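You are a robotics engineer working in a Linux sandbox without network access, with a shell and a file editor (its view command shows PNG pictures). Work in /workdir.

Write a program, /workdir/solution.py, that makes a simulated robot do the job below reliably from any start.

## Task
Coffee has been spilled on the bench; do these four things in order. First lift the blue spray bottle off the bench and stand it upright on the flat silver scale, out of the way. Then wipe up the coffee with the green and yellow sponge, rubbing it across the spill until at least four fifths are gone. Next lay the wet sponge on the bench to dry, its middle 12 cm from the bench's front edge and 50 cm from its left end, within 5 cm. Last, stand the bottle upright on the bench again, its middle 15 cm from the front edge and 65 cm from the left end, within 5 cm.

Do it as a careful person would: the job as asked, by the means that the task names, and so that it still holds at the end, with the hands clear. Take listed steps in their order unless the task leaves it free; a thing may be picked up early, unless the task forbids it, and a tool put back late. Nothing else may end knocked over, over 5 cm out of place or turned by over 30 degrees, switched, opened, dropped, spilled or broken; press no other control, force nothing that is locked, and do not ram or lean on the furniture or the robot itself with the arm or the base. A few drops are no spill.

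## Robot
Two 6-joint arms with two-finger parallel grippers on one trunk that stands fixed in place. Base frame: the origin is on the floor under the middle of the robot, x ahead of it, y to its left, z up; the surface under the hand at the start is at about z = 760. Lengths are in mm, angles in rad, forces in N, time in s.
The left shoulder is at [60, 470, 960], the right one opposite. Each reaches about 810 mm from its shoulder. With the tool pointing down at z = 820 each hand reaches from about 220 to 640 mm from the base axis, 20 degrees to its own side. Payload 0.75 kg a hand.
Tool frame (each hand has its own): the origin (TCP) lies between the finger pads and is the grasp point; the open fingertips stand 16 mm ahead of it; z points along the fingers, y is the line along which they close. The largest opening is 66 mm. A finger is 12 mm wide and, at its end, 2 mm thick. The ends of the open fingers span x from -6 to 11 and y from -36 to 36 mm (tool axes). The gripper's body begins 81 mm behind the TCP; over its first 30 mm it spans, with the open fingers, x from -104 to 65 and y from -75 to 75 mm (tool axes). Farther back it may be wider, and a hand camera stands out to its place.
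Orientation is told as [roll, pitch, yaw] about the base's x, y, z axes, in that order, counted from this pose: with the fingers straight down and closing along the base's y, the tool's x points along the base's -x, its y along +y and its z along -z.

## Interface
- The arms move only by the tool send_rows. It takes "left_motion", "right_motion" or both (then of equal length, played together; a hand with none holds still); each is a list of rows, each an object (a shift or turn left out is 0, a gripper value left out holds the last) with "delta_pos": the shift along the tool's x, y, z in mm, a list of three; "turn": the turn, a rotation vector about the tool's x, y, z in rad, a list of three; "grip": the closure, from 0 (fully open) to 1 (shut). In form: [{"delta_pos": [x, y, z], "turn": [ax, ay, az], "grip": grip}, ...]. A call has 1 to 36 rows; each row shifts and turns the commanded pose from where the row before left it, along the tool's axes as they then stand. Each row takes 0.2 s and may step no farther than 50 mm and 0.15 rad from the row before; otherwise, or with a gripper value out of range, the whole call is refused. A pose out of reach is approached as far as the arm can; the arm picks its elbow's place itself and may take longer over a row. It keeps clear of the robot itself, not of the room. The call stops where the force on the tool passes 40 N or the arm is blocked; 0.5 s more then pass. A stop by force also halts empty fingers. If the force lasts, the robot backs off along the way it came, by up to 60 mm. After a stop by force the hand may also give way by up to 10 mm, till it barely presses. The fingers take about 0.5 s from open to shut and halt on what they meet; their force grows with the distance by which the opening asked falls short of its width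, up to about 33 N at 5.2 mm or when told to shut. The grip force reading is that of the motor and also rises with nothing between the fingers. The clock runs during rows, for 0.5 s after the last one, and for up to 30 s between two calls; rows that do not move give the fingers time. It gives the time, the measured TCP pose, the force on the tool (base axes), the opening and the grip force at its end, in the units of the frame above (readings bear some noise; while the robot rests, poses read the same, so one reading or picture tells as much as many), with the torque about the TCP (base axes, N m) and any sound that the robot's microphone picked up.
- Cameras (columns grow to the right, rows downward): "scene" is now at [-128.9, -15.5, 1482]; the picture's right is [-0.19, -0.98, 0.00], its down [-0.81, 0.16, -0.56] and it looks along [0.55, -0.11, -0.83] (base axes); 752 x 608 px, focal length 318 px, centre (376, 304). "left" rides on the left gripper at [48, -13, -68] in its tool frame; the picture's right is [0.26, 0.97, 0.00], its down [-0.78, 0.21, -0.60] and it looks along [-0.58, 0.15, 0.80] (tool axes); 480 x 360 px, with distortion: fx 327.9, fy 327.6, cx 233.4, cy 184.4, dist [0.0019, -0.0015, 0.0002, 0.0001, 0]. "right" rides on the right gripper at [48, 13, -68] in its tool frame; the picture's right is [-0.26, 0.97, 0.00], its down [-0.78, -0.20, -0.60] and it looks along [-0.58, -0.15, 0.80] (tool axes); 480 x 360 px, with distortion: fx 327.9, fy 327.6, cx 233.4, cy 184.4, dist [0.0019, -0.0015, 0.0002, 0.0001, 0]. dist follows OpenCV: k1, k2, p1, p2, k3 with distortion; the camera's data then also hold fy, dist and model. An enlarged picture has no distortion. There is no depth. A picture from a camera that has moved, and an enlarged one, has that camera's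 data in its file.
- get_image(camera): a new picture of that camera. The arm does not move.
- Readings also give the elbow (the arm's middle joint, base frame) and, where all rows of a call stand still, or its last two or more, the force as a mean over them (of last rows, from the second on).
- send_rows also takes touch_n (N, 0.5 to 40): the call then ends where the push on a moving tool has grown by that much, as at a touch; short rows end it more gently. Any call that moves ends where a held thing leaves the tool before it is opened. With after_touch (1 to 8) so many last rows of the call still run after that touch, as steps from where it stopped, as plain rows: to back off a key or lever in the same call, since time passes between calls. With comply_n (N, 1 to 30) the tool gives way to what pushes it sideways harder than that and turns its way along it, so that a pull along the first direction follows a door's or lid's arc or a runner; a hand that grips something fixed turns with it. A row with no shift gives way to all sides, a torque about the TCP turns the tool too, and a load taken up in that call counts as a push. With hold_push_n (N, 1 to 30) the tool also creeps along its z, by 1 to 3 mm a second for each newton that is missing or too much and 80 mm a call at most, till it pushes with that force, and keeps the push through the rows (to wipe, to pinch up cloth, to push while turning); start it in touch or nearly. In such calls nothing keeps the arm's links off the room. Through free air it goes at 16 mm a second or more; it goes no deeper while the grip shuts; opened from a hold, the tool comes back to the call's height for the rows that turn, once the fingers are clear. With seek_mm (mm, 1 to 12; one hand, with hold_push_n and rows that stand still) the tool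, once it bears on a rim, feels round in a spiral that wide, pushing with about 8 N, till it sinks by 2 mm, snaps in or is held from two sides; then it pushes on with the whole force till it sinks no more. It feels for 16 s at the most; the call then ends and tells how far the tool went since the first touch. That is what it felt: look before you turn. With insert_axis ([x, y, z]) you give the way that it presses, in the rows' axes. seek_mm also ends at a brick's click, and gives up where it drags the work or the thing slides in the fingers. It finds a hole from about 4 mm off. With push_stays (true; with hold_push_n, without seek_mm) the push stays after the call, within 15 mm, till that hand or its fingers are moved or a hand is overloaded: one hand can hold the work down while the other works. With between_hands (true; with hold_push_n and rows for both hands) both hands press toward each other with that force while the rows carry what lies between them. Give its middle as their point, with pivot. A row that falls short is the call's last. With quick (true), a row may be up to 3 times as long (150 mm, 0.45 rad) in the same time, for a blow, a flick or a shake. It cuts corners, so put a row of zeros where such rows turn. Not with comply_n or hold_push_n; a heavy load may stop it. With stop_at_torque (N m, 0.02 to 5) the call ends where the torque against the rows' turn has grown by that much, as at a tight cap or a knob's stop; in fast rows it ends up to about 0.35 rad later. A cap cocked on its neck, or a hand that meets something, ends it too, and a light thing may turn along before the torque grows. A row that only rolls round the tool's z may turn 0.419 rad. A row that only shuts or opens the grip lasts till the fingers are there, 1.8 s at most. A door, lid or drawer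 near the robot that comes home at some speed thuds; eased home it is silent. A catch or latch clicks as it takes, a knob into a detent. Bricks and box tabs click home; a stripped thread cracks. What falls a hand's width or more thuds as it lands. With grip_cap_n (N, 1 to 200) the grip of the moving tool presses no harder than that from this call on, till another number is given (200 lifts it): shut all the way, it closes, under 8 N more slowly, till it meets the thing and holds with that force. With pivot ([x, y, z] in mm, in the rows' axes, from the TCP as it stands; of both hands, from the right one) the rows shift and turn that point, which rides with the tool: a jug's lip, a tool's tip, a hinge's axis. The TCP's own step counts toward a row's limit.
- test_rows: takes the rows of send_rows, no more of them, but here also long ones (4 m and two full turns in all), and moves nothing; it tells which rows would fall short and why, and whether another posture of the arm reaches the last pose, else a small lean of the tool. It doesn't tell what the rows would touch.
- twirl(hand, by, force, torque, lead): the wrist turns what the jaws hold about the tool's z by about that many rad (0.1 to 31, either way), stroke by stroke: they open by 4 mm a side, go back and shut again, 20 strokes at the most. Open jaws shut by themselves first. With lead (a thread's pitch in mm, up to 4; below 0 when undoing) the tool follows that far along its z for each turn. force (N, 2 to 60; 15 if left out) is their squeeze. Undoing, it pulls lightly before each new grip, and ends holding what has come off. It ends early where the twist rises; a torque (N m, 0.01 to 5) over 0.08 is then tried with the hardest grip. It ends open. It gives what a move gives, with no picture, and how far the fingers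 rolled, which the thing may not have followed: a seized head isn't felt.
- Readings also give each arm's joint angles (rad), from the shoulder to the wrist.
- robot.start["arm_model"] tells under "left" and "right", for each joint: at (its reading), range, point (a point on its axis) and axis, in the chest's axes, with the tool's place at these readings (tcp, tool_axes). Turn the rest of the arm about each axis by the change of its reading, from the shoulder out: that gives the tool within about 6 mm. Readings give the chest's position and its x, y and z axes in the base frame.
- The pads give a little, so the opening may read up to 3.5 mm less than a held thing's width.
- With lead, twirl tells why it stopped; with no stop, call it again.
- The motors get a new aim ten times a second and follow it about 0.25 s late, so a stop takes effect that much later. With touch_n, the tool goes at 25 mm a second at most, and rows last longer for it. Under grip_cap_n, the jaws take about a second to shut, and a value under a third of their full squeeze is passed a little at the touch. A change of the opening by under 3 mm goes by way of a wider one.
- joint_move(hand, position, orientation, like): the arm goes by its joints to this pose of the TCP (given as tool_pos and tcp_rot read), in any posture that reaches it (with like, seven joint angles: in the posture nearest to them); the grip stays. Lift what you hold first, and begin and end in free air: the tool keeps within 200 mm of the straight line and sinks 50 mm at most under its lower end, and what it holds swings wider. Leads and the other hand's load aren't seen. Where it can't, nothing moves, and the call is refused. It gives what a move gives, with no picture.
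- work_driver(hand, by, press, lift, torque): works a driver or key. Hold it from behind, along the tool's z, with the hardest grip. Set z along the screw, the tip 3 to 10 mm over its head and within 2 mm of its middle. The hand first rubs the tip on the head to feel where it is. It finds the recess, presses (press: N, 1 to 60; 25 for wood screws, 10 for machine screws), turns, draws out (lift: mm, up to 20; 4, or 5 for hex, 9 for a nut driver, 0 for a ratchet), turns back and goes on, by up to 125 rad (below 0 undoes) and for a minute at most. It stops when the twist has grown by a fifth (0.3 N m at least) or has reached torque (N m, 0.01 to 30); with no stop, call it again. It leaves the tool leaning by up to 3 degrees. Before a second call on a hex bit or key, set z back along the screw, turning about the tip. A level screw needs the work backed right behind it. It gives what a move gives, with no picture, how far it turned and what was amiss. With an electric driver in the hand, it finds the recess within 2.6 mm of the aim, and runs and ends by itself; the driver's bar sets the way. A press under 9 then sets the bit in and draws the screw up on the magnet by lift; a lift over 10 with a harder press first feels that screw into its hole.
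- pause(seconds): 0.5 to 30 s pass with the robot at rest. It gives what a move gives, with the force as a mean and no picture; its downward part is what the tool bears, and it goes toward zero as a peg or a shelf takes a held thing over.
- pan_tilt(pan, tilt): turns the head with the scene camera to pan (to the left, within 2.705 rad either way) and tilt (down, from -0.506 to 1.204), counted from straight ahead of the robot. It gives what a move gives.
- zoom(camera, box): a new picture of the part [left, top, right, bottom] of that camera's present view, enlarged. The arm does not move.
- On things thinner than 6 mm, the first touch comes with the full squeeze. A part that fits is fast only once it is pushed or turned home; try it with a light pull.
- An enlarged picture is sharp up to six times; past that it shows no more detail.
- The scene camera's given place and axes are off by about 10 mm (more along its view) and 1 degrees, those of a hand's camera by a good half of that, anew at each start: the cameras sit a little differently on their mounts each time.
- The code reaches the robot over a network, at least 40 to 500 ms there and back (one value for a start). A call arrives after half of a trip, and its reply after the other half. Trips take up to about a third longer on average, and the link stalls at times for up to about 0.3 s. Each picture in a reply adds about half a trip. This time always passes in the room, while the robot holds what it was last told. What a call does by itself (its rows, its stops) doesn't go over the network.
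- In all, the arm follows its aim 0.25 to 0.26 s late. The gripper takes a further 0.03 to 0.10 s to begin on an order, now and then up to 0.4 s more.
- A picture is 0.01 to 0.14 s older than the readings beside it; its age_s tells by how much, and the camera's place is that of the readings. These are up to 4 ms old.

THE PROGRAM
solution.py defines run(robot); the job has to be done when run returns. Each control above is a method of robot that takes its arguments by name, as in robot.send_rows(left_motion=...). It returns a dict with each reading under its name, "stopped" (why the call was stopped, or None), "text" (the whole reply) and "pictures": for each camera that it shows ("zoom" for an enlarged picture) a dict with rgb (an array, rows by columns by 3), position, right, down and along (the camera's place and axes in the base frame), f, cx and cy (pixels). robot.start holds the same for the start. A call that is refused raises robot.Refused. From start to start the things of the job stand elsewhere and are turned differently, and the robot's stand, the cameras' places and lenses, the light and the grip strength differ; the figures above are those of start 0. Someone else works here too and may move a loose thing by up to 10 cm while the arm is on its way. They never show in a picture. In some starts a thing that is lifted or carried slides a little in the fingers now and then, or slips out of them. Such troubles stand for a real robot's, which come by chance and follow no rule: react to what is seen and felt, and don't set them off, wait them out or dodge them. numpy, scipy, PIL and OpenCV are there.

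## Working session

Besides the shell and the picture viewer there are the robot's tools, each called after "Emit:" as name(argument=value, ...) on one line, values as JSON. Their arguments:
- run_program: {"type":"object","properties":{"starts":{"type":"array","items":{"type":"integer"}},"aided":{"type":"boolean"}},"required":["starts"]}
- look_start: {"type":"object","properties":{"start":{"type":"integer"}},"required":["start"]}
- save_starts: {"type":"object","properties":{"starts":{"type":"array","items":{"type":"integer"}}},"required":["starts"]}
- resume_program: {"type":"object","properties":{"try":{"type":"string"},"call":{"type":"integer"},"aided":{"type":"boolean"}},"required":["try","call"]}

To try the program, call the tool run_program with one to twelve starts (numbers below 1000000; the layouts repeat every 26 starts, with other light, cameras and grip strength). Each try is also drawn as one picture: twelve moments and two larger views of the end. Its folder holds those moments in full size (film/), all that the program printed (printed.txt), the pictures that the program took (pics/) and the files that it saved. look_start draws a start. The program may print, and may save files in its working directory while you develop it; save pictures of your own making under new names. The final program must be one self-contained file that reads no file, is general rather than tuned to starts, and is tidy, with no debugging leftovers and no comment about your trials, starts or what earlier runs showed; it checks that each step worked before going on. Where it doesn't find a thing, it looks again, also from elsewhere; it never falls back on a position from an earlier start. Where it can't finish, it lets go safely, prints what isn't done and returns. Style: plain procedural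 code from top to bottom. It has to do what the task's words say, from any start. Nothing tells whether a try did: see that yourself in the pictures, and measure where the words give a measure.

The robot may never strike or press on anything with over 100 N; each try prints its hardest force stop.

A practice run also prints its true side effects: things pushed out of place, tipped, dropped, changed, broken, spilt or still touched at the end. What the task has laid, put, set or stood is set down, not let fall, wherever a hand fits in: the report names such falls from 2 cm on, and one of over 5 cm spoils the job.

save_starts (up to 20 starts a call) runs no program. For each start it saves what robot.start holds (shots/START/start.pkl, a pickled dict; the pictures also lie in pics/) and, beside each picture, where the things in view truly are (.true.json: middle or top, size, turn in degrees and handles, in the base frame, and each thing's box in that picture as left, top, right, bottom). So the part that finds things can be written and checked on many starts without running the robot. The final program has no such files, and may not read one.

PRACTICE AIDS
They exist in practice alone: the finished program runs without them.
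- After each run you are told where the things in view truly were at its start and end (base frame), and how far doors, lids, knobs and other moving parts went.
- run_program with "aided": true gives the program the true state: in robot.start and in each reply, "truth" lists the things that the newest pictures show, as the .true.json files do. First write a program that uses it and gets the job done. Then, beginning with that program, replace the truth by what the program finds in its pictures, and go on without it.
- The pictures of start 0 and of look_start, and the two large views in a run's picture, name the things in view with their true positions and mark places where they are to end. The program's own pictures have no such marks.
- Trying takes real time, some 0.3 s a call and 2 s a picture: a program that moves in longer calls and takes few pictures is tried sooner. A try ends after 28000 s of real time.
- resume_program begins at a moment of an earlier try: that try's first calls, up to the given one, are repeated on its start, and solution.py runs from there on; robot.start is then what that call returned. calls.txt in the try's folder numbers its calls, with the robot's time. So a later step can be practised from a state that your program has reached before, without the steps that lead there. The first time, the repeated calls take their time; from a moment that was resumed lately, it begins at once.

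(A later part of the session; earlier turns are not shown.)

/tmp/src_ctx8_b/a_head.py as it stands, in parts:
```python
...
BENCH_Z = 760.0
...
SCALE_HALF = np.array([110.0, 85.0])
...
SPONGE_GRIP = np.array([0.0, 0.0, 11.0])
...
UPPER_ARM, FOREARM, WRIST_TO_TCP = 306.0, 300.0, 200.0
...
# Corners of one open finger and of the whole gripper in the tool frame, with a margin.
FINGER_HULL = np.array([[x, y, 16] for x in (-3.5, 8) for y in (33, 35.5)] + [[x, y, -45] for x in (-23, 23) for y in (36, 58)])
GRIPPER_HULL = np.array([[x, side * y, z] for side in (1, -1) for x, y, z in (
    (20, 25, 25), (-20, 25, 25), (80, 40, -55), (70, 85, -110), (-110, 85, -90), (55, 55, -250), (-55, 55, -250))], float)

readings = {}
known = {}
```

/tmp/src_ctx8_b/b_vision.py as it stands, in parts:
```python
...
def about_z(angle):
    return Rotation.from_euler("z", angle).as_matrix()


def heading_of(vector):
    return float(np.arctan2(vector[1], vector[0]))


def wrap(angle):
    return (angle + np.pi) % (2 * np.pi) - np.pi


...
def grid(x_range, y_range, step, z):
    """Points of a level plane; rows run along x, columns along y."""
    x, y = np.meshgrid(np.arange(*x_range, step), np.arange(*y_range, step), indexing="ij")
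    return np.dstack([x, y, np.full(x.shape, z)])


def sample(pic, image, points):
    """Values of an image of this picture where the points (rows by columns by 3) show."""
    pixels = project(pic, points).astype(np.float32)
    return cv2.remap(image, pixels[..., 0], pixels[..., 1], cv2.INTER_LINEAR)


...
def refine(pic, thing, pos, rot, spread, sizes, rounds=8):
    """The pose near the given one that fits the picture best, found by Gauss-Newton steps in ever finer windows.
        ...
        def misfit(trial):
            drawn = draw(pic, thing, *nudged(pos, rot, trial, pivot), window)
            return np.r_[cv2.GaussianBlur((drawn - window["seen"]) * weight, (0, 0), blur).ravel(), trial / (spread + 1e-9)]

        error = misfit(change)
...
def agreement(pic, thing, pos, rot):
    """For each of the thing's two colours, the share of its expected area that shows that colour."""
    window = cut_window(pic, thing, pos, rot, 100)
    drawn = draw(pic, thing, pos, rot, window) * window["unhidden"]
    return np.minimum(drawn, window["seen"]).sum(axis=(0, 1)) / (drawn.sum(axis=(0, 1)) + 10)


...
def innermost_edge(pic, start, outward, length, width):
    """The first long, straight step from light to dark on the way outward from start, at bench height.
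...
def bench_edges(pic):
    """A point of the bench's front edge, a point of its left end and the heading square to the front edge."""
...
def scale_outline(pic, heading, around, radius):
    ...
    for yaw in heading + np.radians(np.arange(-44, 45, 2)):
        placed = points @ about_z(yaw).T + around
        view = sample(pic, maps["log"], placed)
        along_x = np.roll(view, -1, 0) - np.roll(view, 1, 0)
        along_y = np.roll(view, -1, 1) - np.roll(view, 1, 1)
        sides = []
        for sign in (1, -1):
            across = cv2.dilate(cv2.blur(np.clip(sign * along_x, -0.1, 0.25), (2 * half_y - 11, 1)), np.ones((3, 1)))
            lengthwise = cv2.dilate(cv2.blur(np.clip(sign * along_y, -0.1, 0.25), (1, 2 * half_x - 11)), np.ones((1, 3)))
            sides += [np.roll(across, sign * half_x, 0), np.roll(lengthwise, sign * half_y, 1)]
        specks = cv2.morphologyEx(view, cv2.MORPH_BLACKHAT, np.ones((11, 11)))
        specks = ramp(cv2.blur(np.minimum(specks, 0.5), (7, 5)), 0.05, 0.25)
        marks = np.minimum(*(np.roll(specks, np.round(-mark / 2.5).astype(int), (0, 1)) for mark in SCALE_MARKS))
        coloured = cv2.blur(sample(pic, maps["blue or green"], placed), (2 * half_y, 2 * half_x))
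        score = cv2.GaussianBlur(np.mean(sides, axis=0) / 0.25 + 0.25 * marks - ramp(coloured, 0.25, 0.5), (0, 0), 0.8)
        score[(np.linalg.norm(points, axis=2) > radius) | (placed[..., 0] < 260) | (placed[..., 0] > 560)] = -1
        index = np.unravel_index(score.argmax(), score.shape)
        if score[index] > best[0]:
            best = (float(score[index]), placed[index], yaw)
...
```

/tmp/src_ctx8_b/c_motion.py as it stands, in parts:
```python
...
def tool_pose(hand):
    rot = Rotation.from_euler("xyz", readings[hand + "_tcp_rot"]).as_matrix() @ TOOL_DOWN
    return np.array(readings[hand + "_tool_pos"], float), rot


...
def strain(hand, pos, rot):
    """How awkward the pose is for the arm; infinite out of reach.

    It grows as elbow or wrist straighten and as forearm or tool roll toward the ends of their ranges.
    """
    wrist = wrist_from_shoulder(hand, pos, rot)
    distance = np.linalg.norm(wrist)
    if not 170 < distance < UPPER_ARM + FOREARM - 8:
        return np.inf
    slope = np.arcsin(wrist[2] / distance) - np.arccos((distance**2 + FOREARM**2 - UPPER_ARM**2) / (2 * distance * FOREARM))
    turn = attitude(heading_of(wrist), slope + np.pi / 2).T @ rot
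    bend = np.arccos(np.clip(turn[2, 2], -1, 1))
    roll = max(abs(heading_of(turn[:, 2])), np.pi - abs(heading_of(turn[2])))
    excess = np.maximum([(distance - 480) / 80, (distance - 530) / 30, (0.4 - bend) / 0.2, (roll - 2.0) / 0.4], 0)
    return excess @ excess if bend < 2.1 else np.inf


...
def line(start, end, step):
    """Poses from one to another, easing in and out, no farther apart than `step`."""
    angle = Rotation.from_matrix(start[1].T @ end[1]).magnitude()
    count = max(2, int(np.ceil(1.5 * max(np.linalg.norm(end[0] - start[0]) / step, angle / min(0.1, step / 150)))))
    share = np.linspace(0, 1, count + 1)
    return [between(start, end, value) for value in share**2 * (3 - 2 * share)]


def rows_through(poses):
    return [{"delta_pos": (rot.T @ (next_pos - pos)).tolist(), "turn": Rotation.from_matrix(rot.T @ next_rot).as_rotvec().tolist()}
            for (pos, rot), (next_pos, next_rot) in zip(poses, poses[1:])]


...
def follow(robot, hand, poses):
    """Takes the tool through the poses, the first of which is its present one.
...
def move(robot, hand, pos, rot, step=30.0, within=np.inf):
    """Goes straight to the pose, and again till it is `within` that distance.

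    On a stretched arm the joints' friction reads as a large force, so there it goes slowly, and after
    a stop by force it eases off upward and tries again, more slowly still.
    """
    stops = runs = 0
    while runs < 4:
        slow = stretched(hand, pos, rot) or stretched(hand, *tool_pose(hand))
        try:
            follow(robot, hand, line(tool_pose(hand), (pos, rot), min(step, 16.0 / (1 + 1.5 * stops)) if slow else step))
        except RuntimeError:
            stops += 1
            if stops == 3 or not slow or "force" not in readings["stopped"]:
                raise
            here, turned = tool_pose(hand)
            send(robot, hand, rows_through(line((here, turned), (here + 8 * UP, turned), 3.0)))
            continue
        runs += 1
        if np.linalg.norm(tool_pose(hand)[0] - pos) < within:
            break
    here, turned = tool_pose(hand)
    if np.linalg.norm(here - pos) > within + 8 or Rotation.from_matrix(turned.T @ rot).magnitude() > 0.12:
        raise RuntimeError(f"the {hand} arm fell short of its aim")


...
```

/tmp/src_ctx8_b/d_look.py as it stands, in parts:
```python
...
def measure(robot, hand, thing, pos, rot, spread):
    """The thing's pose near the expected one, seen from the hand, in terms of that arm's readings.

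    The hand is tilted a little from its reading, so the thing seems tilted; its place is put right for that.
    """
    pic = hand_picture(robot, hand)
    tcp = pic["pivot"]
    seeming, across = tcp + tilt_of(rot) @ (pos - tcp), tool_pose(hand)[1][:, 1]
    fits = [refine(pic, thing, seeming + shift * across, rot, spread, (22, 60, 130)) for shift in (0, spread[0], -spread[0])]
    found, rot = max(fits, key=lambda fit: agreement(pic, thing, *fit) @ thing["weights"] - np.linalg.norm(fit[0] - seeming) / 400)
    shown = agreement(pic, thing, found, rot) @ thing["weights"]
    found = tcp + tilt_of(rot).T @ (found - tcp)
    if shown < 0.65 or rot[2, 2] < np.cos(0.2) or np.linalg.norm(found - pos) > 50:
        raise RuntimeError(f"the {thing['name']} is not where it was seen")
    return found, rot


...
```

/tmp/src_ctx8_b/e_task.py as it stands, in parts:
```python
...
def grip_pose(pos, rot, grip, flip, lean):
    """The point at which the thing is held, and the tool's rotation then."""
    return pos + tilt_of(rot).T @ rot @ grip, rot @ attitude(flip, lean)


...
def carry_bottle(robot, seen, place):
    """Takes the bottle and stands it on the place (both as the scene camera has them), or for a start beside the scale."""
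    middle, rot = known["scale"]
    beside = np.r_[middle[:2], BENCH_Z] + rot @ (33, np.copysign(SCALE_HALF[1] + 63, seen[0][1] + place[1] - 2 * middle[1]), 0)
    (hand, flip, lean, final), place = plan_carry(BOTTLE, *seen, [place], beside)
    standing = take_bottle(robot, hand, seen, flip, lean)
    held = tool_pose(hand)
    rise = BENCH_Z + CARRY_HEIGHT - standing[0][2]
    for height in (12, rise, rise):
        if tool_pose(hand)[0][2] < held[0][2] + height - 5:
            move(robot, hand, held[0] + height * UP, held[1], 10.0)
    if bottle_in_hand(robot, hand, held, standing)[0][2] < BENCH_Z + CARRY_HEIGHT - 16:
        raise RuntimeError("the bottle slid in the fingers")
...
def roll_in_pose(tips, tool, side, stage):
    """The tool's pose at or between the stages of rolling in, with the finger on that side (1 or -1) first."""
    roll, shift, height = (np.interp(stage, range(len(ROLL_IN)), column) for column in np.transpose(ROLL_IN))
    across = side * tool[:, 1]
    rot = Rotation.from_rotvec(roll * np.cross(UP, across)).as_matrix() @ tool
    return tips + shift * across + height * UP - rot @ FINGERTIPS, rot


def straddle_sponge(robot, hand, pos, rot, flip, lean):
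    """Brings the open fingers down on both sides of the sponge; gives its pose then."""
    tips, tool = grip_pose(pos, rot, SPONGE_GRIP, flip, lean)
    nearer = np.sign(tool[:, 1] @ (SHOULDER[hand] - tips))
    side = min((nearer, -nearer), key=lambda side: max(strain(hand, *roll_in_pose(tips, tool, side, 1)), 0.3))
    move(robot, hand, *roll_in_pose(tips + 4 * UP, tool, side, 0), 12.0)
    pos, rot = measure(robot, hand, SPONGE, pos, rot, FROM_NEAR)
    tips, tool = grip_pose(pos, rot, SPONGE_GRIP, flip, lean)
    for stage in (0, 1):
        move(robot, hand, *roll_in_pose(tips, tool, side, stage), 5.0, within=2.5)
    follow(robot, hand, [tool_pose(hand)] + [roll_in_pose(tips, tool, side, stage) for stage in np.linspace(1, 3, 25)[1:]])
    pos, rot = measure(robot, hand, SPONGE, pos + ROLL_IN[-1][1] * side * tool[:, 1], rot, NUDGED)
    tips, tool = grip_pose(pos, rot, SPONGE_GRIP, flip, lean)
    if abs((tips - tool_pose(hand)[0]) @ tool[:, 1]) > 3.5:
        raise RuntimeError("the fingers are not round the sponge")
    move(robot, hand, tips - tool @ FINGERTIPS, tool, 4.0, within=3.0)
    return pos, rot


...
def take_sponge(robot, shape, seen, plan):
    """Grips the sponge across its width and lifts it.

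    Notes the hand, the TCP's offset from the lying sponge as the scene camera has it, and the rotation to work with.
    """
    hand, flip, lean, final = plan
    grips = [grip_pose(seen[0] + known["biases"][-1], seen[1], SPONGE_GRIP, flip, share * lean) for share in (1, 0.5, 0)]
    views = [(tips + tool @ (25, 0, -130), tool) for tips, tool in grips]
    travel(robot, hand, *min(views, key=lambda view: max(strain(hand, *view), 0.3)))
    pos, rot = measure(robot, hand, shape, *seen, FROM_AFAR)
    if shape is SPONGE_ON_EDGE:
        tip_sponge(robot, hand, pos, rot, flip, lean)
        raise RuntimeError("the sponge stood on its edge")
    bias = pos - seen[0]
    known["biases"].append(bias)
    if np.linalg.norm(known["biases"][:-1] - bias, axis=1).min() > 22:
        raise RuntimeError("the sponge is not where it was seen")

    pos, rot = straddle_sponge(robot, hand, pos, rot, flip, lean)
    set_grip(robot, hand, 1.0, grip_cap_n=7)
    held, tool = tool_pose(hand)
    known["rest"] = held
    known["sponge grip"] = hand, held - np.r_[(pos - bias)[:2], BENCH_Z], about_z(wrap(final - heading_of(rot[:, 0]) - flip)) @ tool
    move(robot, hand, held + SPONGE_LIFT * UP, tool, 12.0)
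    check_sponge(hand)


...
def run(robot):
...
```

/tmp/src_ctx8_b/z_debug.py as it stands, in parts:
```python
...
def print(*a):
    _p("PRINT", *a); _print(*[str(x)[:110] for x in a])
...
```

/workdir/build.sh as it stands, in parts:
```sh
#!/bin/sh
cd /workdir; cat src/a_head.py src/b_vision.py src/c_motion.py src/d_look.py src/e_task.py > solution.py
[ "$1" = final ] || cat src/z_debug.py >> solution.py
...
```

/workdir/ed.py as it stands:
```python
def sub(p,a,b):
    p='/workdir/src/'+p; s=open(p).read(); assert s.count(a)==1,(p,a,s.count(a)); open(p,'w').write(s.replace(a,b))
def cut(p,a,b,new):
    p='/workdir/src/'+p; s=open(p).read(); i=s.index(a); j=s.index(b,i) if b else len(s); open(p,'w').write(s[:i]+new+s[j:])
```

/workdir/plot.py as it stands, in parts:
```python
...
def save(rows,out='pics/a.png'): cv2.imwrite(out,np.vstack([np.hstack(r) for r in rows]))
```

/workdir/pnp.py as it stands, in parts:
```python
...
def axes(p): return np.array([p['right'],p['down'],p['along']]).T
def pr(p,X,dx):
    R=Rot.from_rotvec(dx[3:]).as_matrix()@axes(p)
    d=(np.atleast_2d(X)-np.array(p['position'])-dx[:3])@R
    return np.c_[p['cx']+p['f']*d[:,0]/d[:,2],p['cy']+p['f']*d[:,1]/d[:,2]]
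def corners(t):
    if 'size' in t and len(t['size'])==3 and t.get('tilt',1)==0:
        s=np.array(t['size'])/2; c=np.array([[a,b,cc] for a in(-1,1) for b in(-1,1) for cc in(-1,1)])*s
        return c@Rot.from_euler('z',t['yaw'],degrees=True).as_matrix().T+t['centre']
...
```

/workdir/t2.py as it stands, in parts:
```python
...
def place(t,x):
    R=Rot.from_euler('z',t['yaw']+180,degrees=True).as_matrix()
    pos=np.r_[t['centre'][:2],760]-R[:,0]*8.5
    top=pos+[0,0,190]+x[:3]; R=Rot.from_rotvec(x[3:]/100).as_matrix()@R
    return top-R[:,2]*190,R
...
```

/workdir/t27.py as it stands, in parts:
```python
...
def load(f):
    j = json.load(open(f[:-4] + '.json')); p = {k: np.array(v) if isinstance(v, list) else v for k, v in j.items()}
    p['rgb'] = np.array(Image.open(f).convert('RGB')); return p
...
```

```bash
cd /workdir && python3 - <<'E'
from ed import *
cut("a_head.py", "FINGER_HULL =", "readings = {}", '''FINGER_HULL = np.array([[x, y, 16] for x in (-3.5, 8) for y in (33, 35.5)]
                       + [[x, y, -45] for x in (-23, 23) for y in (36, 58)])
GRIPPER_HULL = np.array([[x, side * y, z] for side in (1, -1) for x, y, z in (
    (20, 25, 25), (-20, 25, 25), (80, 40, -55), (70, 85, -110), (-110, 85, -90), (55, 55, -250), (-55, 55, -250))])

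# The robot's latest reply, and what has been found out or taken hold of in this run.
''')
sub("b_vision.py", '''            return np.r_[cv2.GaussianBlur((drawn - window["seen"]) * weight, (0, 0), blur).ravel(), trial / (spread + 1e-9)]
''', '''            difference = cv2.GaussianBlur((drawn - window["seen"]) * weight, (0, 0), blur)
            return np.r_[difference.ravel(), trial / (spread + 1e-9)]
''')
sub("b_vision.py", '''            lengthwise = cv2.dilate(cv2.blur(np.clip(sign * along_y, -0.1, 0.25), (1, 2 * half_x - 11)), np.ones((1, 3)))
            sides += [np.roll(across, sign * half_x, 0), np.roll(lengthwise, sign * half_y, 1)]
''', '''            flank = cv2.dilate(cv2.blur(np.clip(sign * along_y, -0.1, 0.25), (1, 2 * half_x - 11)), np.ones((1, 3)))
            sides += [np.roll(across, sign * half_x, 0), np.roll(flank, sign * half_y, 1)]
''')
sub("c_motion.py", '''    slope = np.arcsin(wrist[2] / distance) - np.arccos((distance**2 + FOREARM**2 - UPPER_ARM**2) / (2 * distance * FOREARM))
''', '''    at_wrist = np.arccos((distance**2 + FOREARM**2 - UPPER_ARM**2) / (2 * distance * FOREARM))
    slope = np.arcsin(wrist[2] / distance) - at_wrist
''')
sub("c_motion.py", '''    return [{"delta_pos": (rot.T @ (next_pos - pos)).tolist(), "turn": Rotation.from_matrix(rot.T @ next_rot).as_rotvec().tolist()}
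''', '''    return [{"delta_pos": (rot.T @ (next_pos - pos)).tolist(),
             "turn": Rotation.from_matrix(rot.T @ next_rot).as_rotvec().tolist()}
''')
sub("c_motion.py", '''        try:
            follow(robot, hand, line(tool_pose(hand), (pos, rot), min(step, 16.0 / (1 + 1.5 * stops)) if slow else step))
''', '''        pace = min(step, 16.0 / (1 + 1.5 * stops)) if slow else step
        try:
            follow(robot, hand, line(tool_pose(hand), (pos, rot), pace))
''')
sub("d_look.py", '''    fits = [refine(pic, thing, seeming + shift * across, rot, spread, (22, 60, 130)) for shift in (0, spread[0], -spread[0])]
    found, rot = max(fits, key=lambda fit: agreement(pic, thing, *fit) @ thing["weights"] - np.linalg.norm(fit[0] - seeming) / 400)
''', '''    fits = [refine(pic, thing, seeming + side * spread[0] * across, rot, spread, (22, 60, 130)) for side in (0, 1, -1)]
    scores = [agreement(pic, thing, *fit) @ thing["weights"] - np.linalg.norm(fit[0] - seeming) / 400 for fit in fits]
    found, rot = fits[np.argmax(scores)]
''')
sub("e_task.py", '''    """Takes the bottle and stands it on the place (both as the scene camera has them), or for a start beside the scale."""
    middle, rot = known["scale"]
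    beside = np.r_[middle[:2], BENCH_Z] + rot @ (33, np.copysign(SCALE_HALF[1] + 63, seen[0][1] + place[1] - 2 * middle[1]), 0)
''', '''    """Takes the bottle and stands it on the place, or beside the scale if another grip has to do the rest.

    Its pose and the place are given as the scene camera has them.
    """
    middle, rot = known["scale"]
    side = np.copysign(1.0, seen[0][1] + place[1] - 2 * middle[1])
    beside = np.r_[middle[:2], BENCH_Z] + rot @ (33, side * (SCALE_HALF[1] + 63), 0)
''')
sub("e_task.py", '''    follow(robot, hand, [tool_pose(hand)] + [roll_in_pose(tips, tool, side, stage) for stage in np.linspace(1, 3, 25)[1:]])
''', '''    rolling = [roll_in_pose(tips, tool, side, stage) for stage in np.linspace(1, 3, 25)[1:]]
    follow(robot, hand, [tool_pose(hand)] + rolling)
''')
sub("e_task.py", '''    grips = [grip_pose(seen[0] + known["biases"][-1], seen[1], SPONGE_GRIP, flip, share * lean) for share in (1, 0.5, 0)]
''', '''    expected = seen[0] + known["biases"][-1]
    grips = [grip_pose(expected, seen[1], SPONGE_GRIP, flip, share * lean) for share in (1, 0.5, 0)]
''')
sub("e_task.py", '''    known["rest"] = held
    known["sponge grip"] = hand, held - np.r_[(pos - bias)[:2], BENCH_Z], about_z(wrap(final - heading_of(rot[:, 0]) - flip)) @ tool
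''', '''    turn = about_z(final - heading_of(rot[:, 0]) - flip)
    known["rest"] = held
    known["sponge grip"] = hand, held - np.r_[(pos - bias)[:2], BENCH_Z], turn @ tool
''')
E
./build.sh final; grep -n '.\{121,\}' solution.py | cut -c1-150; sed -n 48,64p solution.py; tail -5 solution.py; grep -n "^# ------" solution.py; python3 - <<'E'
s=open('/workdir/solution.py').read()
import re
print([ (m.start(), s[m.end():m.end()+30]) for m in re.finditer(r"\n{4,}", s)])
print([s[m.start()-30:m.end()+20] for m in re.finditer(r"[^\n]\n\n?(def |# -----)", s) if not s[:m.start()+1].split("\n")[-1].startswith("#")])
E
```

```text
FINGER_OUTLINE = np.array([[14.2, 45.3, -14], [7.2, 34.6, 16], [7.0, 33.3, 16], [-2.8, 33.3, 16], [-12.0, 35.4, -14]])

# Corners of one open finger and of the whole gripper in the tool frame, with a margin.
FINGER_HULL = np.array([[x, y, 16] for x in (-3.5, 8) for y in (33, 35.5)]
                       + [[x, y, -45] for x in (-23, 23) for y in (36, 58)])
GRIPPER_HULL = np.array([[x, side * y, z] for side in (1, -1) for x, y, z in (
    (20, 25, 25), (-20, 25, 25), (80, 40, -55), (70, 85, -110), (-110, 85, -90), (55, 55, -250), (-55, 55, -250))])

# The robot's latest reply, and what has been found out or taken hold of in this run.
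readings = {}
known = {}


# ---------------------------------------------------------------- geometry

def about_z(angle):
    return Rotation.from_euler("z", angle).as_matrix()
        if not complete(robot, step):
            let_go(robot)
            print("Not done: " + "; ".join(name for name, _ in STEPS[number:]))
            return
    print("All four steps are done.")
61:# ---------------------------------------------------------------- geometry
100:# ---------------------------------------------------------------- colours and shapes
199:# ---------------------------------------------------------------- fitting a shape to a picture
313:# ---------------------------------------------------------------- bench, scale, spill and fingers in a picture
418:# ---------------------------------------------------------------- moving
624:# ---------------------------------------------------------------- looking
827:# ---------------------------------------------------------------- planning a grip
929:# ---------------------------------------------------------------- the bottle
1015:# ---------------------------------------------------------------- the sponge
1137:# ---------------------------------------------------------------- the four steps
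[]
[]
```

```bash
cd /workdir && ls runs/034_start70 | grep -v "^fit_" ; cat tab.py | head -30; ls shots | tr '\n' ' '; ls shots/100 shots/100/pics; cat t27.py | head -30
```

```text
calls.txt
film
film.png
joints.pkl
log.txt
pics
printed.txt
solution.py
import json,pickle,numpy as np
for s in range(26):
    d=pickle.load(open(f'shots/{s}/start.pkl','rb'))
    T={}
    for c in ('scene','left','right'):
        for t in json.load(open(f'shots/{s}/pics/000_{c}.true.json'))['things']: T.setdefault(t['name'],t)
    b=T.get('glass cleaner bottle',{}); sp=T.get('bench sponge',{}); sc=T.get('flat digital scale',{}); bf=T.get('bench front',{})
    c=np.array(sp.get('corners',[[0,0,0]]*4))
    e=c[1]-c[0]
    print(s,'B',b.get('centre'),b.get('yaw'),b.get('size'),'S',sp.get('centre'),round(np.degrees(np.arctan2(e[1],e[0]))),round(np.linalg.norm(e[:2])),round(np.linalg.norm((c[2]-c[1])[:2])),'Sc',sc.get('centre'),sc.get('yaw'),'BF',bf.get('top'),bf.get('yaw'),d['pictures']['scene']['position'],d['pictures']['scene']['f'],d['head pan, tilt'],d['chest position'])
names=set()
for s in range(26):
    for c in ('scene','left','right'):
        for t in json.load(open(f'shots/{s}/pics/000_{c}.true.json'))['things']:
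            if t['name'] not in names:
                names.add(t['name']); print(s,{k:v for k,v in t.items() if k in('name','centre','top','size','yaw','foot_top_z')})
0 1 10 100 101 102 103 104 105 106 107 108 109 11 110 111 112 113 114 115 116 117 118 119 12 13 14 15 16 17 18 19 2 20 21 22 23 24 25 3 4 5 6 7 8 9 shots/100:
pics
start.pkl

shots/100/pics:
000_left.json
000_left.png
000_left.true.json
000_right.json
000_right.png
000_right.true.json
000_scene.json
000_scene.png
000_scene.true.json
import json, glob, pickle, sys
from PIL import Image
exec(''.join(open(f'/workdir/src/{n}.py').read() for n in ('a_head','b_vision','c_motion','d_look','e_task')))
np.set_printoptions(precision=1, suppress=True, linewidth=200)
def load(f):
    j = json.load(open(f[:-4] + '.json')); p = {k: np.array(v) if isinstance(v, list) else v for k, v in j.items()}
    p['rgb'] = np.array(Image.open(f).convert('RGB')); return p
if __name__ == '__main__':
    for run in ('019_start1', '016_start0', '017_start19'):
        scenes = sorted(glob.glob(f'runs/{run}/pics/*_scene.png'))
        pic = load(scenes[-3]); cands = sponge_candidates(pic)
        print(run, [c[:2].tolist() for c in cands])
        n = int(scenes[-3].split('/')[-1][:3])
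        close = load(f'runs/{run}/pics/{n + 1:03d}_zoom.png')
        for c in cands[:2]:
            for shape in (SPONGE, SPONGE_ON_EDGE):
                px = project(close, c)
                if (px < 0).any() or (px > close['rgb'].shape[1::-1]).any(): src = pic
                else: src = close
                pose = fit_standing(src, shape, c)
                print('   ', c[:2], src is close, shape is SPONGE, pose[0], round(np.degrees(heading_of(pose[1][:, 0]))), np.round(100 * agreement(src, shape, *pose)))
    ranks = []
    for f in sorted(glob.glob('runs/*/fit_*.pkl')):
        pass
    for n in range(26):
        st = pickle.load(open(f'shots/{n}/start.pkl', 'rb')); pic = st['pictures']['scene']
        tr = json.load(open(glob.glob(f'shots/{n}/pics/*scene.true.json')[0]))
        tr = tr if isinstance(tr, list) else tr.get('things', tr)
        sp = [t for t in tr if t['name'] == 'bench sponge']
        if not sp: ranks.append('-'); continue
```

```bash
cd /workdir && cat > t41.py <<'E'
import json, glob, re, numpy as np
np.set_printoptions(precision=0, suppress=True, linewidth=200)
T = {}
for s in range(26):
    T[s] = {}
    for c in ('scene','left','right'):
        for t in json.load(open(f'shots/{s}/pics/000_{c}.true.json'))['things']: T[s].setdefault(t['name'], t)
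num = r"-?\d+\.?\d*"
out = {}
for f in sorted(glob.glob("runs/0[234]*/log.txt")):
    n = int(f.split("start")[1].split("/")[0]); txt = open(f).read()
    a = re.search(r"find_bench -> \(\[(.*?)\], <yaw (%s)" % num, txt); b = re.search(r"find_bottle -> \(\[(.*?)\], <yaw (%s)" % num, txt)
    if not a or not b or int(f[5:8]) < 28: continue
    t = T[n % 26]
    if 'glass cleaner bottle' not in t or 'bench front' not in t: continue
    corner = np.array(a[1].split(), float)[:2]; h = np.radians(float(a[2])); R = np.array([[np.cos(h), -np.sin(h)], [np.sin(h), np.cos(h)]])
    bp = np.array(b[1].split(), float)[:2]; by = np.radians(float(b[2])); bp = bp + 8.5 * np.array([np.cos(by), np.sin(by)])
    off = np.array(t['bench front']['top'][:2]) - (410, -450)
    bias = bp - t['glass cleaner bottle']['centre'][:2]
    goal = corner + R @ (150, -650)
    out[n] = (goal - bias - (np.array([370, -100]) + off), bias, np.degrees(h), off)
E_ = np.array([v[0] for v in out.values()])
print(len(E_), "mean", E_.mean(0), "sd", E_.std(0)); print(np.sort(np.linalg.norm(E_, axis=1)))
for n, v in sorted(out.items(), key=lambda kv: -np.linalg.norm(kv[1][0]))[:8]: print(n, v)
E
python3 t41.py
```

```text
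48 mean [4. 4.] sd [12. 14.]
[ 1.  2.  3.  4.  4.  4.  5.  6.  6.  7.  7.  8.  8.  8.  8.  8.  9.  9. 10. 10. 10. 10. 10. 11. 11. 11. 13. 13. 14. 15. 15. 15. 15. 16. 16. 17. 17. 18. 20. 20. 23. 23. 23. 28. 34. 45. 46. 72.]
1 (array([ 72., -10.]), array([-66.,   2.]), np.float64(-0.7), array([0., 0.]))
47 (array([-10.,  45.]), array([32., 21.]), np.float64(0.0), array([  0., 100.]))
46 (array([-10.,  44.]), array([41.,  7.]), np.float64(-0.2), array([  0., 100.]))
13 (array([28., 20.]), array([ -7., -10.]), np.float64(0.7), array([  0., 150.]))
63 (array([-3., 28.]), array([23.,  4.]), np.float64(0.0), array([  0., 100.]))
10 (array([-6., 22.]), array([ 7., 13.]), np.float64(0.0), array([ 50., 150.]))
50 (array([ 11., -21.]), array([-22.,   9.]), np.float64(0.9), array([  0., 100.]))
49 (array([ 15., -18.]), array([-35.,  10.]), np.float64(0.2), array([  0., 100.]))
```

```bash
cd /workdir && ls -d runs/*start4[67]; for r in runs/031_start46 runs/031_start47 runs/033_start63; do grep -h "find_bench\|find_bottle\|find_sponge\|find_scale" $r/log.txt | cut -c1-150; cat $r/pics/000_scene.json | head -c 600; echo; ls $r/pics | grep scene.json | tr '\n' ' '; echo; done; python3 - <<'E'
import pickle
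d = pickle.load(open('/workdir/shots/100/start.pkl','rb')); print(d.keys()); print(d['text'][:1500]); print({k: v for k, v in d['pictures']['scene'].items() if k != 'rgb'})
E
```

```text
runs/031_start46
runs/031_start47
[  20.2 c7] find_bench -> ([252.6 702.  760. ], <yaw -0.2 z [ 0. -0.]>) 
[  20.2 c8] find_scale -> ([ 389.9 -194.8  778. ], <yaw -2.2 z [ 0. -0.]>) 
[  20.2 c10] find_bottle -> ([452.9 -10.2 760. ], <yaw -91.6 z [0. 0.]>) fit0 q [88. 89.] err [40.6  6.3  0.5]
[  70.4 c34] find_scale -> ([ 387.4 -194.7  778. ], <yaw -0.2 z [ 0. -0.]>) 
[  70.4 c36] find_bottle -> ([ 406.9 -190.7  778. ], <yaw -89.4 z [0. 0.]>) fit6 q [87. 84.] err [35.9 -4.2  0.5]
[  70.4 c41] find_sponge -> ({..}, ([440.2 149.2 760. ], <yaw 26.7 z [0. 0.]>)) fit7 q [100.  52.] err [37.2 17.2  0. ]
[ 143.1 c76] find_sponge -> ({..}, ([366.8 202.1 760. ], <yaw 123.1 z [0. 0.]>)) fit13 q [100.  57.] err [33.8 20.1  0. ]
[ 143.1 c78] find_bottle -> ([ 407.  -190.8  778. ], <yaw -89.6 z [0. 0.]>) fit14 q [87. 84.] err [36.  -4.3  0.5]
[ 191.9 c104] find_bottle -> ([403.6  44.1 760. ], <yaw -102.7 z [0. 0.]>) fit20 q [90. 91.] err [36.7 10.8  0.5]
[ 191.9 c106] find_sponge -> ({..}, ([366.6 202.2 760. ], <yaw 123.0 z [0. 0.]>)) fit21 q [100.  56.] err [33.6 20.2  0. ]
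{"position": [-131.0, -11.3, 1479.1], "right": [-0.1465, -0.9892, 0.0], "down": [-0.8395, 0.1243, -0.5289], "along": [0.5232, -0.0775, -0.8487], "f": 302.2, "cx": 376.0, "cy": 304.0, "age_s": 0.033}
000_scene.json 009_scene.json 010_scene.json 011_scene.json 030_scene.json 043_scene.json 044_scene.json 046_scene.json 049_scene.json 093_scene.json 095_scene.json 125_scene.json 127_scene.json 
[  15.2 c6] find_bench -> ([242. 716. 760.], <yaw 0.0 z [0. 0.]>) 
[  15.2 c7] find_scale -> ([ 383.6 -182.   778. ], <yaw -2.0 z [ 0. -0.]>) 
[  15.2 c9] find_bottle -> ([443.3  35.3 760. ], <yaw -98.1 z [0. 0.]>) fit0 q [89. 90.] err [32.1 20.8  0.5]
[  63.5 c33] find_scale -> ([ 383.6 -182.   778. ], <yaw -2.0 z [ 0. -0.]>) 
[  63.5 c35] find_bottle -> ([445.1  20.7 760. ], <yaw -93.8 z [0. 0.]>) fit5 q [86. 88.] err [32.5 20.2  0.5]
[ 109.2 c59] find_scale -> ([ 381.1 -182.   778. ], <yaw 0.0 z [0. 0.]>) 
[ 109.2 c61] find_bottle -> ([ 405.6 -179.3  778. ], <yaw -89.4 z [0. 0.]>) fit11 q [84. 85.] err [29.6  8.2  0.5]
[ 126.0 c80] find_sponge RAISED RuntimeError('the sponge was not found') fit12 q [94.  0.] 
[ 144.7 c97] find_sponge RAISED RuntimeError('the sponge was not found') fit13 q [93.  0.] 
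[ 164.2 c115] find_sponge RAISED RuntimeError('the sponge was not found') fit14 q [94.  0.] 
[ 184.3 c133] find_sponge RAISED RuntimeError('the sponge was not found') fit15 q [94.  0.] 
[ 204.3 c151] find_sponge RAISED RuntimeError('the sponge was not found') fit16 q [93.  0.] 
[ 223.4 c169] find_sponge RAISED RuntimeError('the sponge was not found') fit17 q [93.  0.] 
[ 241.8 c187] find_sponge RAISED RuntimeError('the sponge was not found') fit18 q [94.  0.] 
[ 260.9 c205] find_sponge RAISED RuntimeError('the sponge was not found') fit19 q [93.  0.] 
[ 279.0 c223] find_sponge RAISED RuntimeError('the sponge was not found') fit20 q [94.  0.] 
[ 296.9 c240] find_sponge RAISED RuntimeError('the sponge was not found') fit21 q [94.  0.] 
{"position": [-116.5, -24.3, 1501.2], "right": [-0.2593, -0.9658, 0.0], "down": [-0.6614, 0.1776, -0.7287], "along": [0.7038, -0.189, -0.6849], "f": 319.0, "cx": 376.0, "cy": 304.0, "age_s": 0.019}
000_scene.json 007_scene.json 008_scene.json 009_scene.json 041_scene.json 042_scene.json 061_scene.json 073_scene.json 074_scene.json 076_scene.json 079_scene.json 084_scene.json 092_scene.json 098_scene.json 103_scene.json 109_scene.json 115_scene.json 120_scene.json 128_scene.json 134_scene.json 139_scene.json 146_scene.json 152_scene.json 157_scene.json 164_scene.json 170_scene.json 175_scene.json 182_scene.json 188_scene.json 193_scene.json 200_scene.json 206_scene.json 211_scene.json 218_scene.json 224_scene.json 229_scene.json 236_scene.json 242_scene.json 247_scene.json 253_scene.json 
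[   9.8 c5] find_bench -> ([240. 682. 760.], <yaw 0.0 z [0. 0.]>) 
[   9.8 c6] find_scale -> ([ 377.5 -195.   778. ], <yaw 0.0 z [0. 0.]>) 
[   9.8 c8] find_bottle -> ([450.3 -14.9 760. ], <yaw 105.0 z [0. 0.]>) fit0 q [91. 80.] 
[  50.7 c27] find_bottle -> ([438.3 -32.3 760. ], <yaw 102.4 z [0. 0.]>) fit5 q [92. 79.] 
[  98.0 c54] find_bottle -> ([ 389.9 -192.   778. ], <yaw 103.9 z [0. 0.]>) fit11 q [92. 65.] 
[  98.0 c59] find_sponge -> ({..}, ([432.4 231.5 760. ], <yaw 12.1 z [0. 0.]>)) fit12 q [100.  89.] 
[ 169.7 c94] find_sponge -> ({..}, ([357.  181.7 760. ], <yaw 120.0 z [0. 0.]>)) fit18 q [100.  90.] 
[ 169.7 c96] find_bottle -> ([ 389.8 -192.   778. ], <yaw 103.4 z [0. 0.]>) fit19 q [92. 65.] 
[ 214.0 c121] find_bottle -> ([391.8  33.6 760. ], <yaw 57.2 z [0. 0.]>) fit25 q [89. 84.] 
[ 214.0 c123] find_sponge -> ({..}, ([357.  181.9 760. ], <yaw 120.0 z [0. 0.]>)) fit26 q [100.  90.] 
{"position": [-127.2, -0.2, 1482.2], "right": [-0.0037, -1.0, 0.0], "down": [-0.8266, 0.003, -0.5628], "along": [0.5628, -0.0021, -0.8266], "f": 336.7, "cx": 376.0, "cy": 304.0, "age_s": 0.02}
000_scene.json 006_scene.json 007_scene.json 008_scene.json 031_scene.json 032_scene.json 052_scene.json 066_scene.json 067_scene.json 069_scene.json 072_scene.json 115_scene.json 117_scene.json 145_scene.json 147_scene.json 
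dict_keys(['stopped', 'text', 'clock', 'left_tool_pos', 'left_tcp_rot', 'left_wrist_force', 'left_wrist_torque', 'left_opening', 'left_finger_force', 'left_joint angles', 'left_elbow', 'right_tool_pos', 'right_tcp_rot', 'right_wrist_force', 'right_wrist_torque', 'right_opening', 'right_finger_force', 'right_joint angles', 'right_elbow', 'chest position', 'chest axes', 'head pan, tilt', 'pictures', 'arm_model'])
clock: 0.0
left_tool_pos: [332.9, 121.2, 1045.3]
left_tcp_rot: [0.01, 0.007, -0.002]
left_wrist_force: [0.1, 0.3, -0.2]
left_wrist_torque: [-0.02, -0.01, 0.0]
left_opening: 65.9
left_finger_force: 0.1
left_joint angles: [0.908, 0.302, 0.0, 1.215, -0.002, 1.639, 0.904]
left_elbow: [150.0, 355.2, 1229.0]
right_tool_pos: [367.7, -199.1, 1034.9]
right_tcp_rot: [-0.007, 0.009, 0.002]
right_wrist_force: [0.4, 0.3, 0.5]
right_wrist_torque: [-0.05, 0.01, -0.02]
right_opening: 65.9
right_finger_force: 0.1
right_joint angles: [0.721, 0.18, 0.0, 1.422, 0.0, 1.55, 0.719]
right_elbow: [144.1, -396.1, 1244.1]
chest position: [0.1, -0.1, 959.9]
chest axes: [[1.0, 0.0, 0.0], [0.0, 1.0, 0.0], [0.0, 0.0, 1.0]]
head pan, tilt: [-0.154, 0.78]
{'position': array([-115.8,  -14.1, 1498.8]), 'right': array([-0.1521, -0.9884,  0.    ]), 'down': array([-0.695,  0.107, -0.711]), 'along': array([ 0.7027, -0.1082, -0.7032]), 'f': 354.5, 'cx': 376.0, 'cy': 304.0, 'age_s': 0.096}
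```

```bash
cd /workdir && cat pnp.py | head -50; python3 - <<'E'
import json
j = json.load(open('/workdir/shots/100/pics/000_scene.true.json')); print([k for k in j]); print(len(j['things']))
for t in j['things'][:7]: print(str(t)[:330])
print([t['name'] for t in j['things']])
E
```

```text
import json,pickle,numpy as np
from scipy.optimize import least_squares
from scipy.spatial.transform import Rotation as Rot
def axes(p): return np.array([p['right'],p['down'],p['along']]).T
def pr(p,X,dx):
    R=Rot.from_rotvec(dx[3:]).as_matrix()@axes(p)
    d=(np.atleast_2d(X)-np.array(p['position'])-dx[:3])@R
    return np.c_[p['cx']+p['f']*d[:,0]/d[:,2],p['cy']+p['f']*d[:,1]/d[:,2]]
def corners(t):
    if 'size' in t and len(t['size'])==3 and t.get('tilt',1)==0:
        s=np.array(t['size'])/2; c=np.array([[a,b,cc] for a in(-1,1) for b in(-1,1) for cc in(-1,1)])*s
        return c@Rot.from_euler('z',t['yaw'],degrees=True).as_matrix().T+t['centre']
def solve(p,things,W,H):
    obs=[]
    for t in things:
        if 'box' not in t or 'centre' not in t: continue
        b=t['box']
        if b[0]<=1 or b[1]<=1 or b[2]>=W-2 or b[3]>=H-2: continue
        if any(k in t['name'] for k in('washer','nut','key','button','switch')): obs.append((np.array([t['centre']]),np.array([(b[0]+b[2])/2,(b[1]+b[3])/2])))
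        elif any(k in t['name'] for k in('tray','pen','ink pad')) and corners(t) is not None: obs.append((corners(t),np.array([(b[0]+b[2])/2,(b[1]+b[3])/2])))
    if len(obs)<3: return None
    def res(x):
        r=[]
        for X,u in obs:
            q=pr(p,X,x); r+=list((q.min(0)+q.max(0))/2-u)
        return np.r_[r,x[:3]/10,x[3:]/0.2]
    o=least_squares(res,np.zeros(6),loss='soft_l1')
    return o.x,len(obs),np.median(abs(o.fun[:-6]))
if __name__=='__main__':
  np.set_printoptions(precision=1,suppress=True)
  for s in range(26):
    d=pickle.load(open(f'shots/{s}/start.pkl','rb'))
    for c in('left','right'):
        p=d['pictures'][c]
        r=solve(p,json.load(open(f'shots/{s}/pics/000_{c}.true.json'))['things'],480,360)
        if r and r[1]>4: print(s,c,r[0][:3],np.degrees(r[0][3:]),r[1],round(r[2],2),p['f'])
['time_s', 'things']
16
{'name': 'glass cleaner bottle', 'centre': [420.0, -80.0, 872.0], 'size': [99.0, 52.0, 225.0], 'yaw': -66.0, 'tilt': 0, 'foot_top_z': [760.0, 985.0], 'box': [341, 297, 385, 376]}
{'name': 'flat digital scale pan', 'top': [378.0, -250.0, 778.0], 'size': [146.0, 140.0], 'yaw': -90.0}
{'name': 'bench sponge', 'centre': [374.0, 141.0, 776.0], 'corners': [[411.0, 102.0, 763.0], [396.0, 190.0, 763.0], [337.0, 180.0, 763.0], [352.0, 92.0, 777.0]], 'top_z': 792.0, 'box': [252, 374, 299, 414]}
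{'name': 'bench front', 'top': [410.0, -400.0, 760.0], 'size': [1000.0, 200.0], 'yaw': -90.0}
{'name': 'glass cleaner bottle trigger', 'centre': [407.0, -52.0, 940.0], 'handles': [[404.0, -46.0, 935.0]], 'moves': 'turns', 'axis': [-0.91, -0.4, 0.0], 'pivot': [409.0, -56.0, 963.0], 'now': -0.0, 'shut_open': [0.0, 20.0], 'box': [347, 320, 355, 335]}
{'name': 'flat digital scale', 'centre': [360.0, -250.0, 769.0], 'size': [170.0, 220.0, 18.0], 'yaw': -90.0, 'tilt': 0, 'foot_top_z': [760.0, 778.0], 'box': [396, 335, 486, 420]}
{'name': 'flat digital scale tare button', 'centre': [274.0, -305.0, 779.0], 'handles': [[274.0, -305.0, 781.0]], 'moves': 'slides', 'axis': [0.0, 0.0, -1.0], 'now': -0.0, 'shut_open': [0.0, 2.0], 'box': [469, 396, 477, 404]}
['glass cleaner bottle', 'flat digital scale pan', 'bench sponge', 'bench front', 'glass cleaner bottle trigger', 'flat digital scale', 'flat digital scale tare button', 'undersize washer', 'black hex nut', 'blue goods tray', 'large washer', 'long hex bolt', 'pen', 'ink pad', 'count key', 'grey console cable']
```

View /workdir/runs/031_start46/pics/009_scene.png

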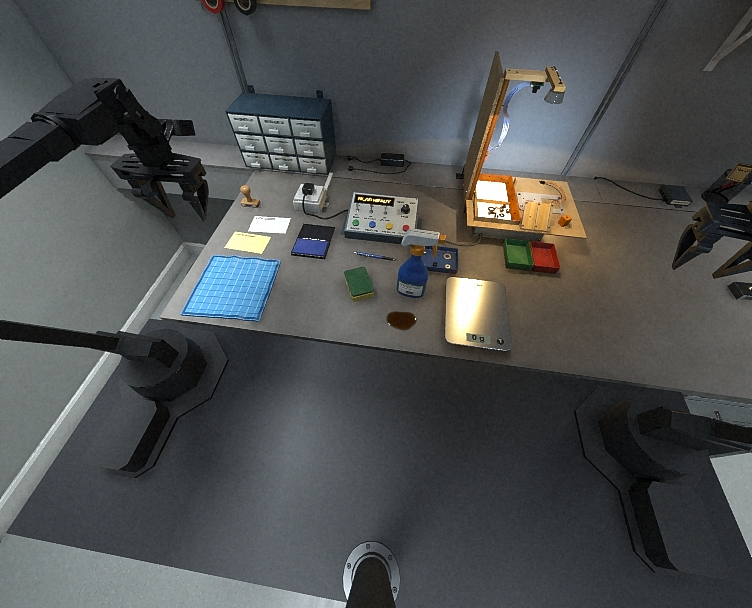

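```bash
cd /workdir && cat > t42.py <<'E'
from pnp import *
np.set_printoptions(precision=1, suppress=True, linewidth=200)
def solve2(p, things):
    obs = []
    for t in things:
        if 'box' not in t or 'centre' not in t: continue
        b = t['box']
        if b[0] <= 1 or b[1] <= 1 or b[2] >= 750 or b[3] >= 606: continue
        u = np.array([(b[0] + b[2]) / 2, (b[1] + b[3]) / 2])
        if any(k in t['name'] for k in ('washer', 'nut', 'key', 'button', 'switch')): obs.append((np.array([t['centre']]), u, None))
        elif any(k in t['name'] for k in ('tray', 'ink pad', 'digital scale')) and corners(t) is not None: obs.append((corners(t), u, np.array(b)))
    def res(x):
        r = []
        for X, u, b in obs:
            q = pr(p, X, x); r += list((q.min(0) + q.max(0)) / 2 - u)
        return np.r_[r, x[:3] / 25, x[3:] / 0.1]
    o = least_squares(res, np.zeros(6), loss='soft_l1'); return o.x, len(obs), np.median(abs(o.fun[:-6]))
rows = []
for s in list(range(26)) + list(range(100, 120)):
    p = pickle.load(open(f'shots/{s}/start.pkl', 'rb'))['pictures']['scene']
    x, n, e = solve2(p, json.load(open(f'shots/{s}/pics/000_scene.true.json'))['things'])
    rows.append(np.r_[x[:3] @ axes(p), np.degrees(x[3:]) @ axes(p), x[2], n, e])
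rows = np.array(rows); print(rows.std(0), rows.mean(0)); print(rows[:8])
E
python3 t42.py; python3 - <<'E'
import json, glob, numpy as np
np.set_printoptions(precision=1, suppress=True)
for f in sorted(glob.glob('/workdir/runs/031_start47/pics/*_scene.json'))[:14:1]:
    j = json.load(open(f)); a = np.array(j['along']); print(f[-14:], j['position'], np.round(np.arctan2(a[1], a[0]), 3), np.round(np.arcsin(-a[2]), 3))
E
```

```text
[5.8 5.  8.1 0.6 0.7 0.8 6.5 1.  0.1] [ 0.5 -3.   0.7 -0.3 -0.3 -0.1  1.5  5.1  0.3]
[[  0.3   4.2 -14.3  -0.3  -0.8  -2.1   9.5   3.    0.2]
 [  3.1  -1.9   9.4  -0.5  -0.9  -0.3  -4.7   7.    0.3]
 [  5.   -5.1  -8.8   0.5   0.   -0.2   9.6   4.    0.3]
 [ -1.5   1.6   8.3   0.1   0.5   0.1  -7.6   4.    0.2]
 [  1.4  -2.3   7.1   0.2   0.4   1.2  -3.9   6.    0.2]
 [ -5.8  -6.    9.1  -0.8   0.2   0.5  -3.5   6.    0.3]
 [  0.9   1.5   3.4  -0.2  -0.6   0.1  -3.4   6.    0.2]
 [  7.6 -11.5  -8.8  -0.7  -0.4   0.2  14.5   5.    0.3]]
000_scene.json [-116.5, -24.3, 1501.2] -0.262 0.754
007_scene.json [-126.5, 12.2, 1484.0] 0.15 0.95
008_scene.json [-126.5, 12.2, 1484.0] 0.15 0.95
009_scene.json [-126.5, 12.2, 1484.0] 0.15 0.95
041_scene.json [-126.5, 12.2, 1484.0] 0.15 0.95
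042_scene.json [-126.5, 12.2, 1484.0] 0.15 0.95
061_scene.json [-126.4, 12.1, 1484.0] 0.15 0.95
073_scene.json [-126.5, 12.2, 1484.0] 0.15 0.95
074_scene.json [-126.5, 12.2, 1484.0] 0.15 0.95
076_scene.json [-126.5, 12.2, 1484.0] 0.15 0.95
079_scene.json [-126.5, 12.2, 1484.0] 0.15 0.95
084_scene.json [-129.7, 42.1, 1492.4] 0.498 0.852
092_scene.json [-124.9, -20.9, 1488.0] -0.25 0.902
098_scene.json [-126.5, 12.4, 1484.0] 0.152 0.95
```

```bash
cd /workdir && cat > t43.py <<'E'
from t27 import *
ims = []
for f in ("031_start46/pics/009", "031_start47/pics/007", "033_start63/pics/006", "031_start49/pics/007"):
    f = f"runs/{f}_scene.png"
    if not glob.glob(f): f = sorted(glob.glob(f[:-13] + "*_scene.png"))[1]
    pic = load(f); front, end, heading = bench_edges(pic)
    e = innermost_edge(pic, front + about_z(heading) @ (250, 250, 0), heading + np.pi / 2, 480, 650)
    print(f, front, end, np.degrees(heading), np.degrees(e[1]))
    pts = grid((150, 800), (350, 850), 1.25, BENCH_Z)
    im = np.ascontiguousarray(sample(pic, pic["rgb"], pts))
    for p in (end, end + about_z(heading + e[1]) @ (200, 0, 0), end - about_z(heading + e[1]) @ (200, 0, 0)): cv2.circle(im, (int((p[1] - 350) / 1.25), int((p[0] - 150) / 1.25)), 3, (255, 0, 0), -1)
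    ims.append(im[::-1, ::-1])
Image.fromarray(np.hstack(ims)).save("/tmp/s.png")
E
python3 t43.py
```

```text
runs/031_start46/pics/009_scene.png [250.  50. 760.] [502.6 701.  760. ] -0.22918311805232314 1.8334649444186424
runs/031_start47/pics/007_scene.png [242.  50. 760.] [492. 716. 760.] 6.3611093629270335e-15 1.1459155902616538
runs/033_start63/pics/006_scene.png [240.  50. 760.] [490. 682. 760.] 6.3611093629270335e-15 1.6042818263663128
runs/031_start49/pics/007_scene.png [200.  50. 760.] [447.6 643.  760. ] 0.22918311805233585 -0.22918311805232314
```

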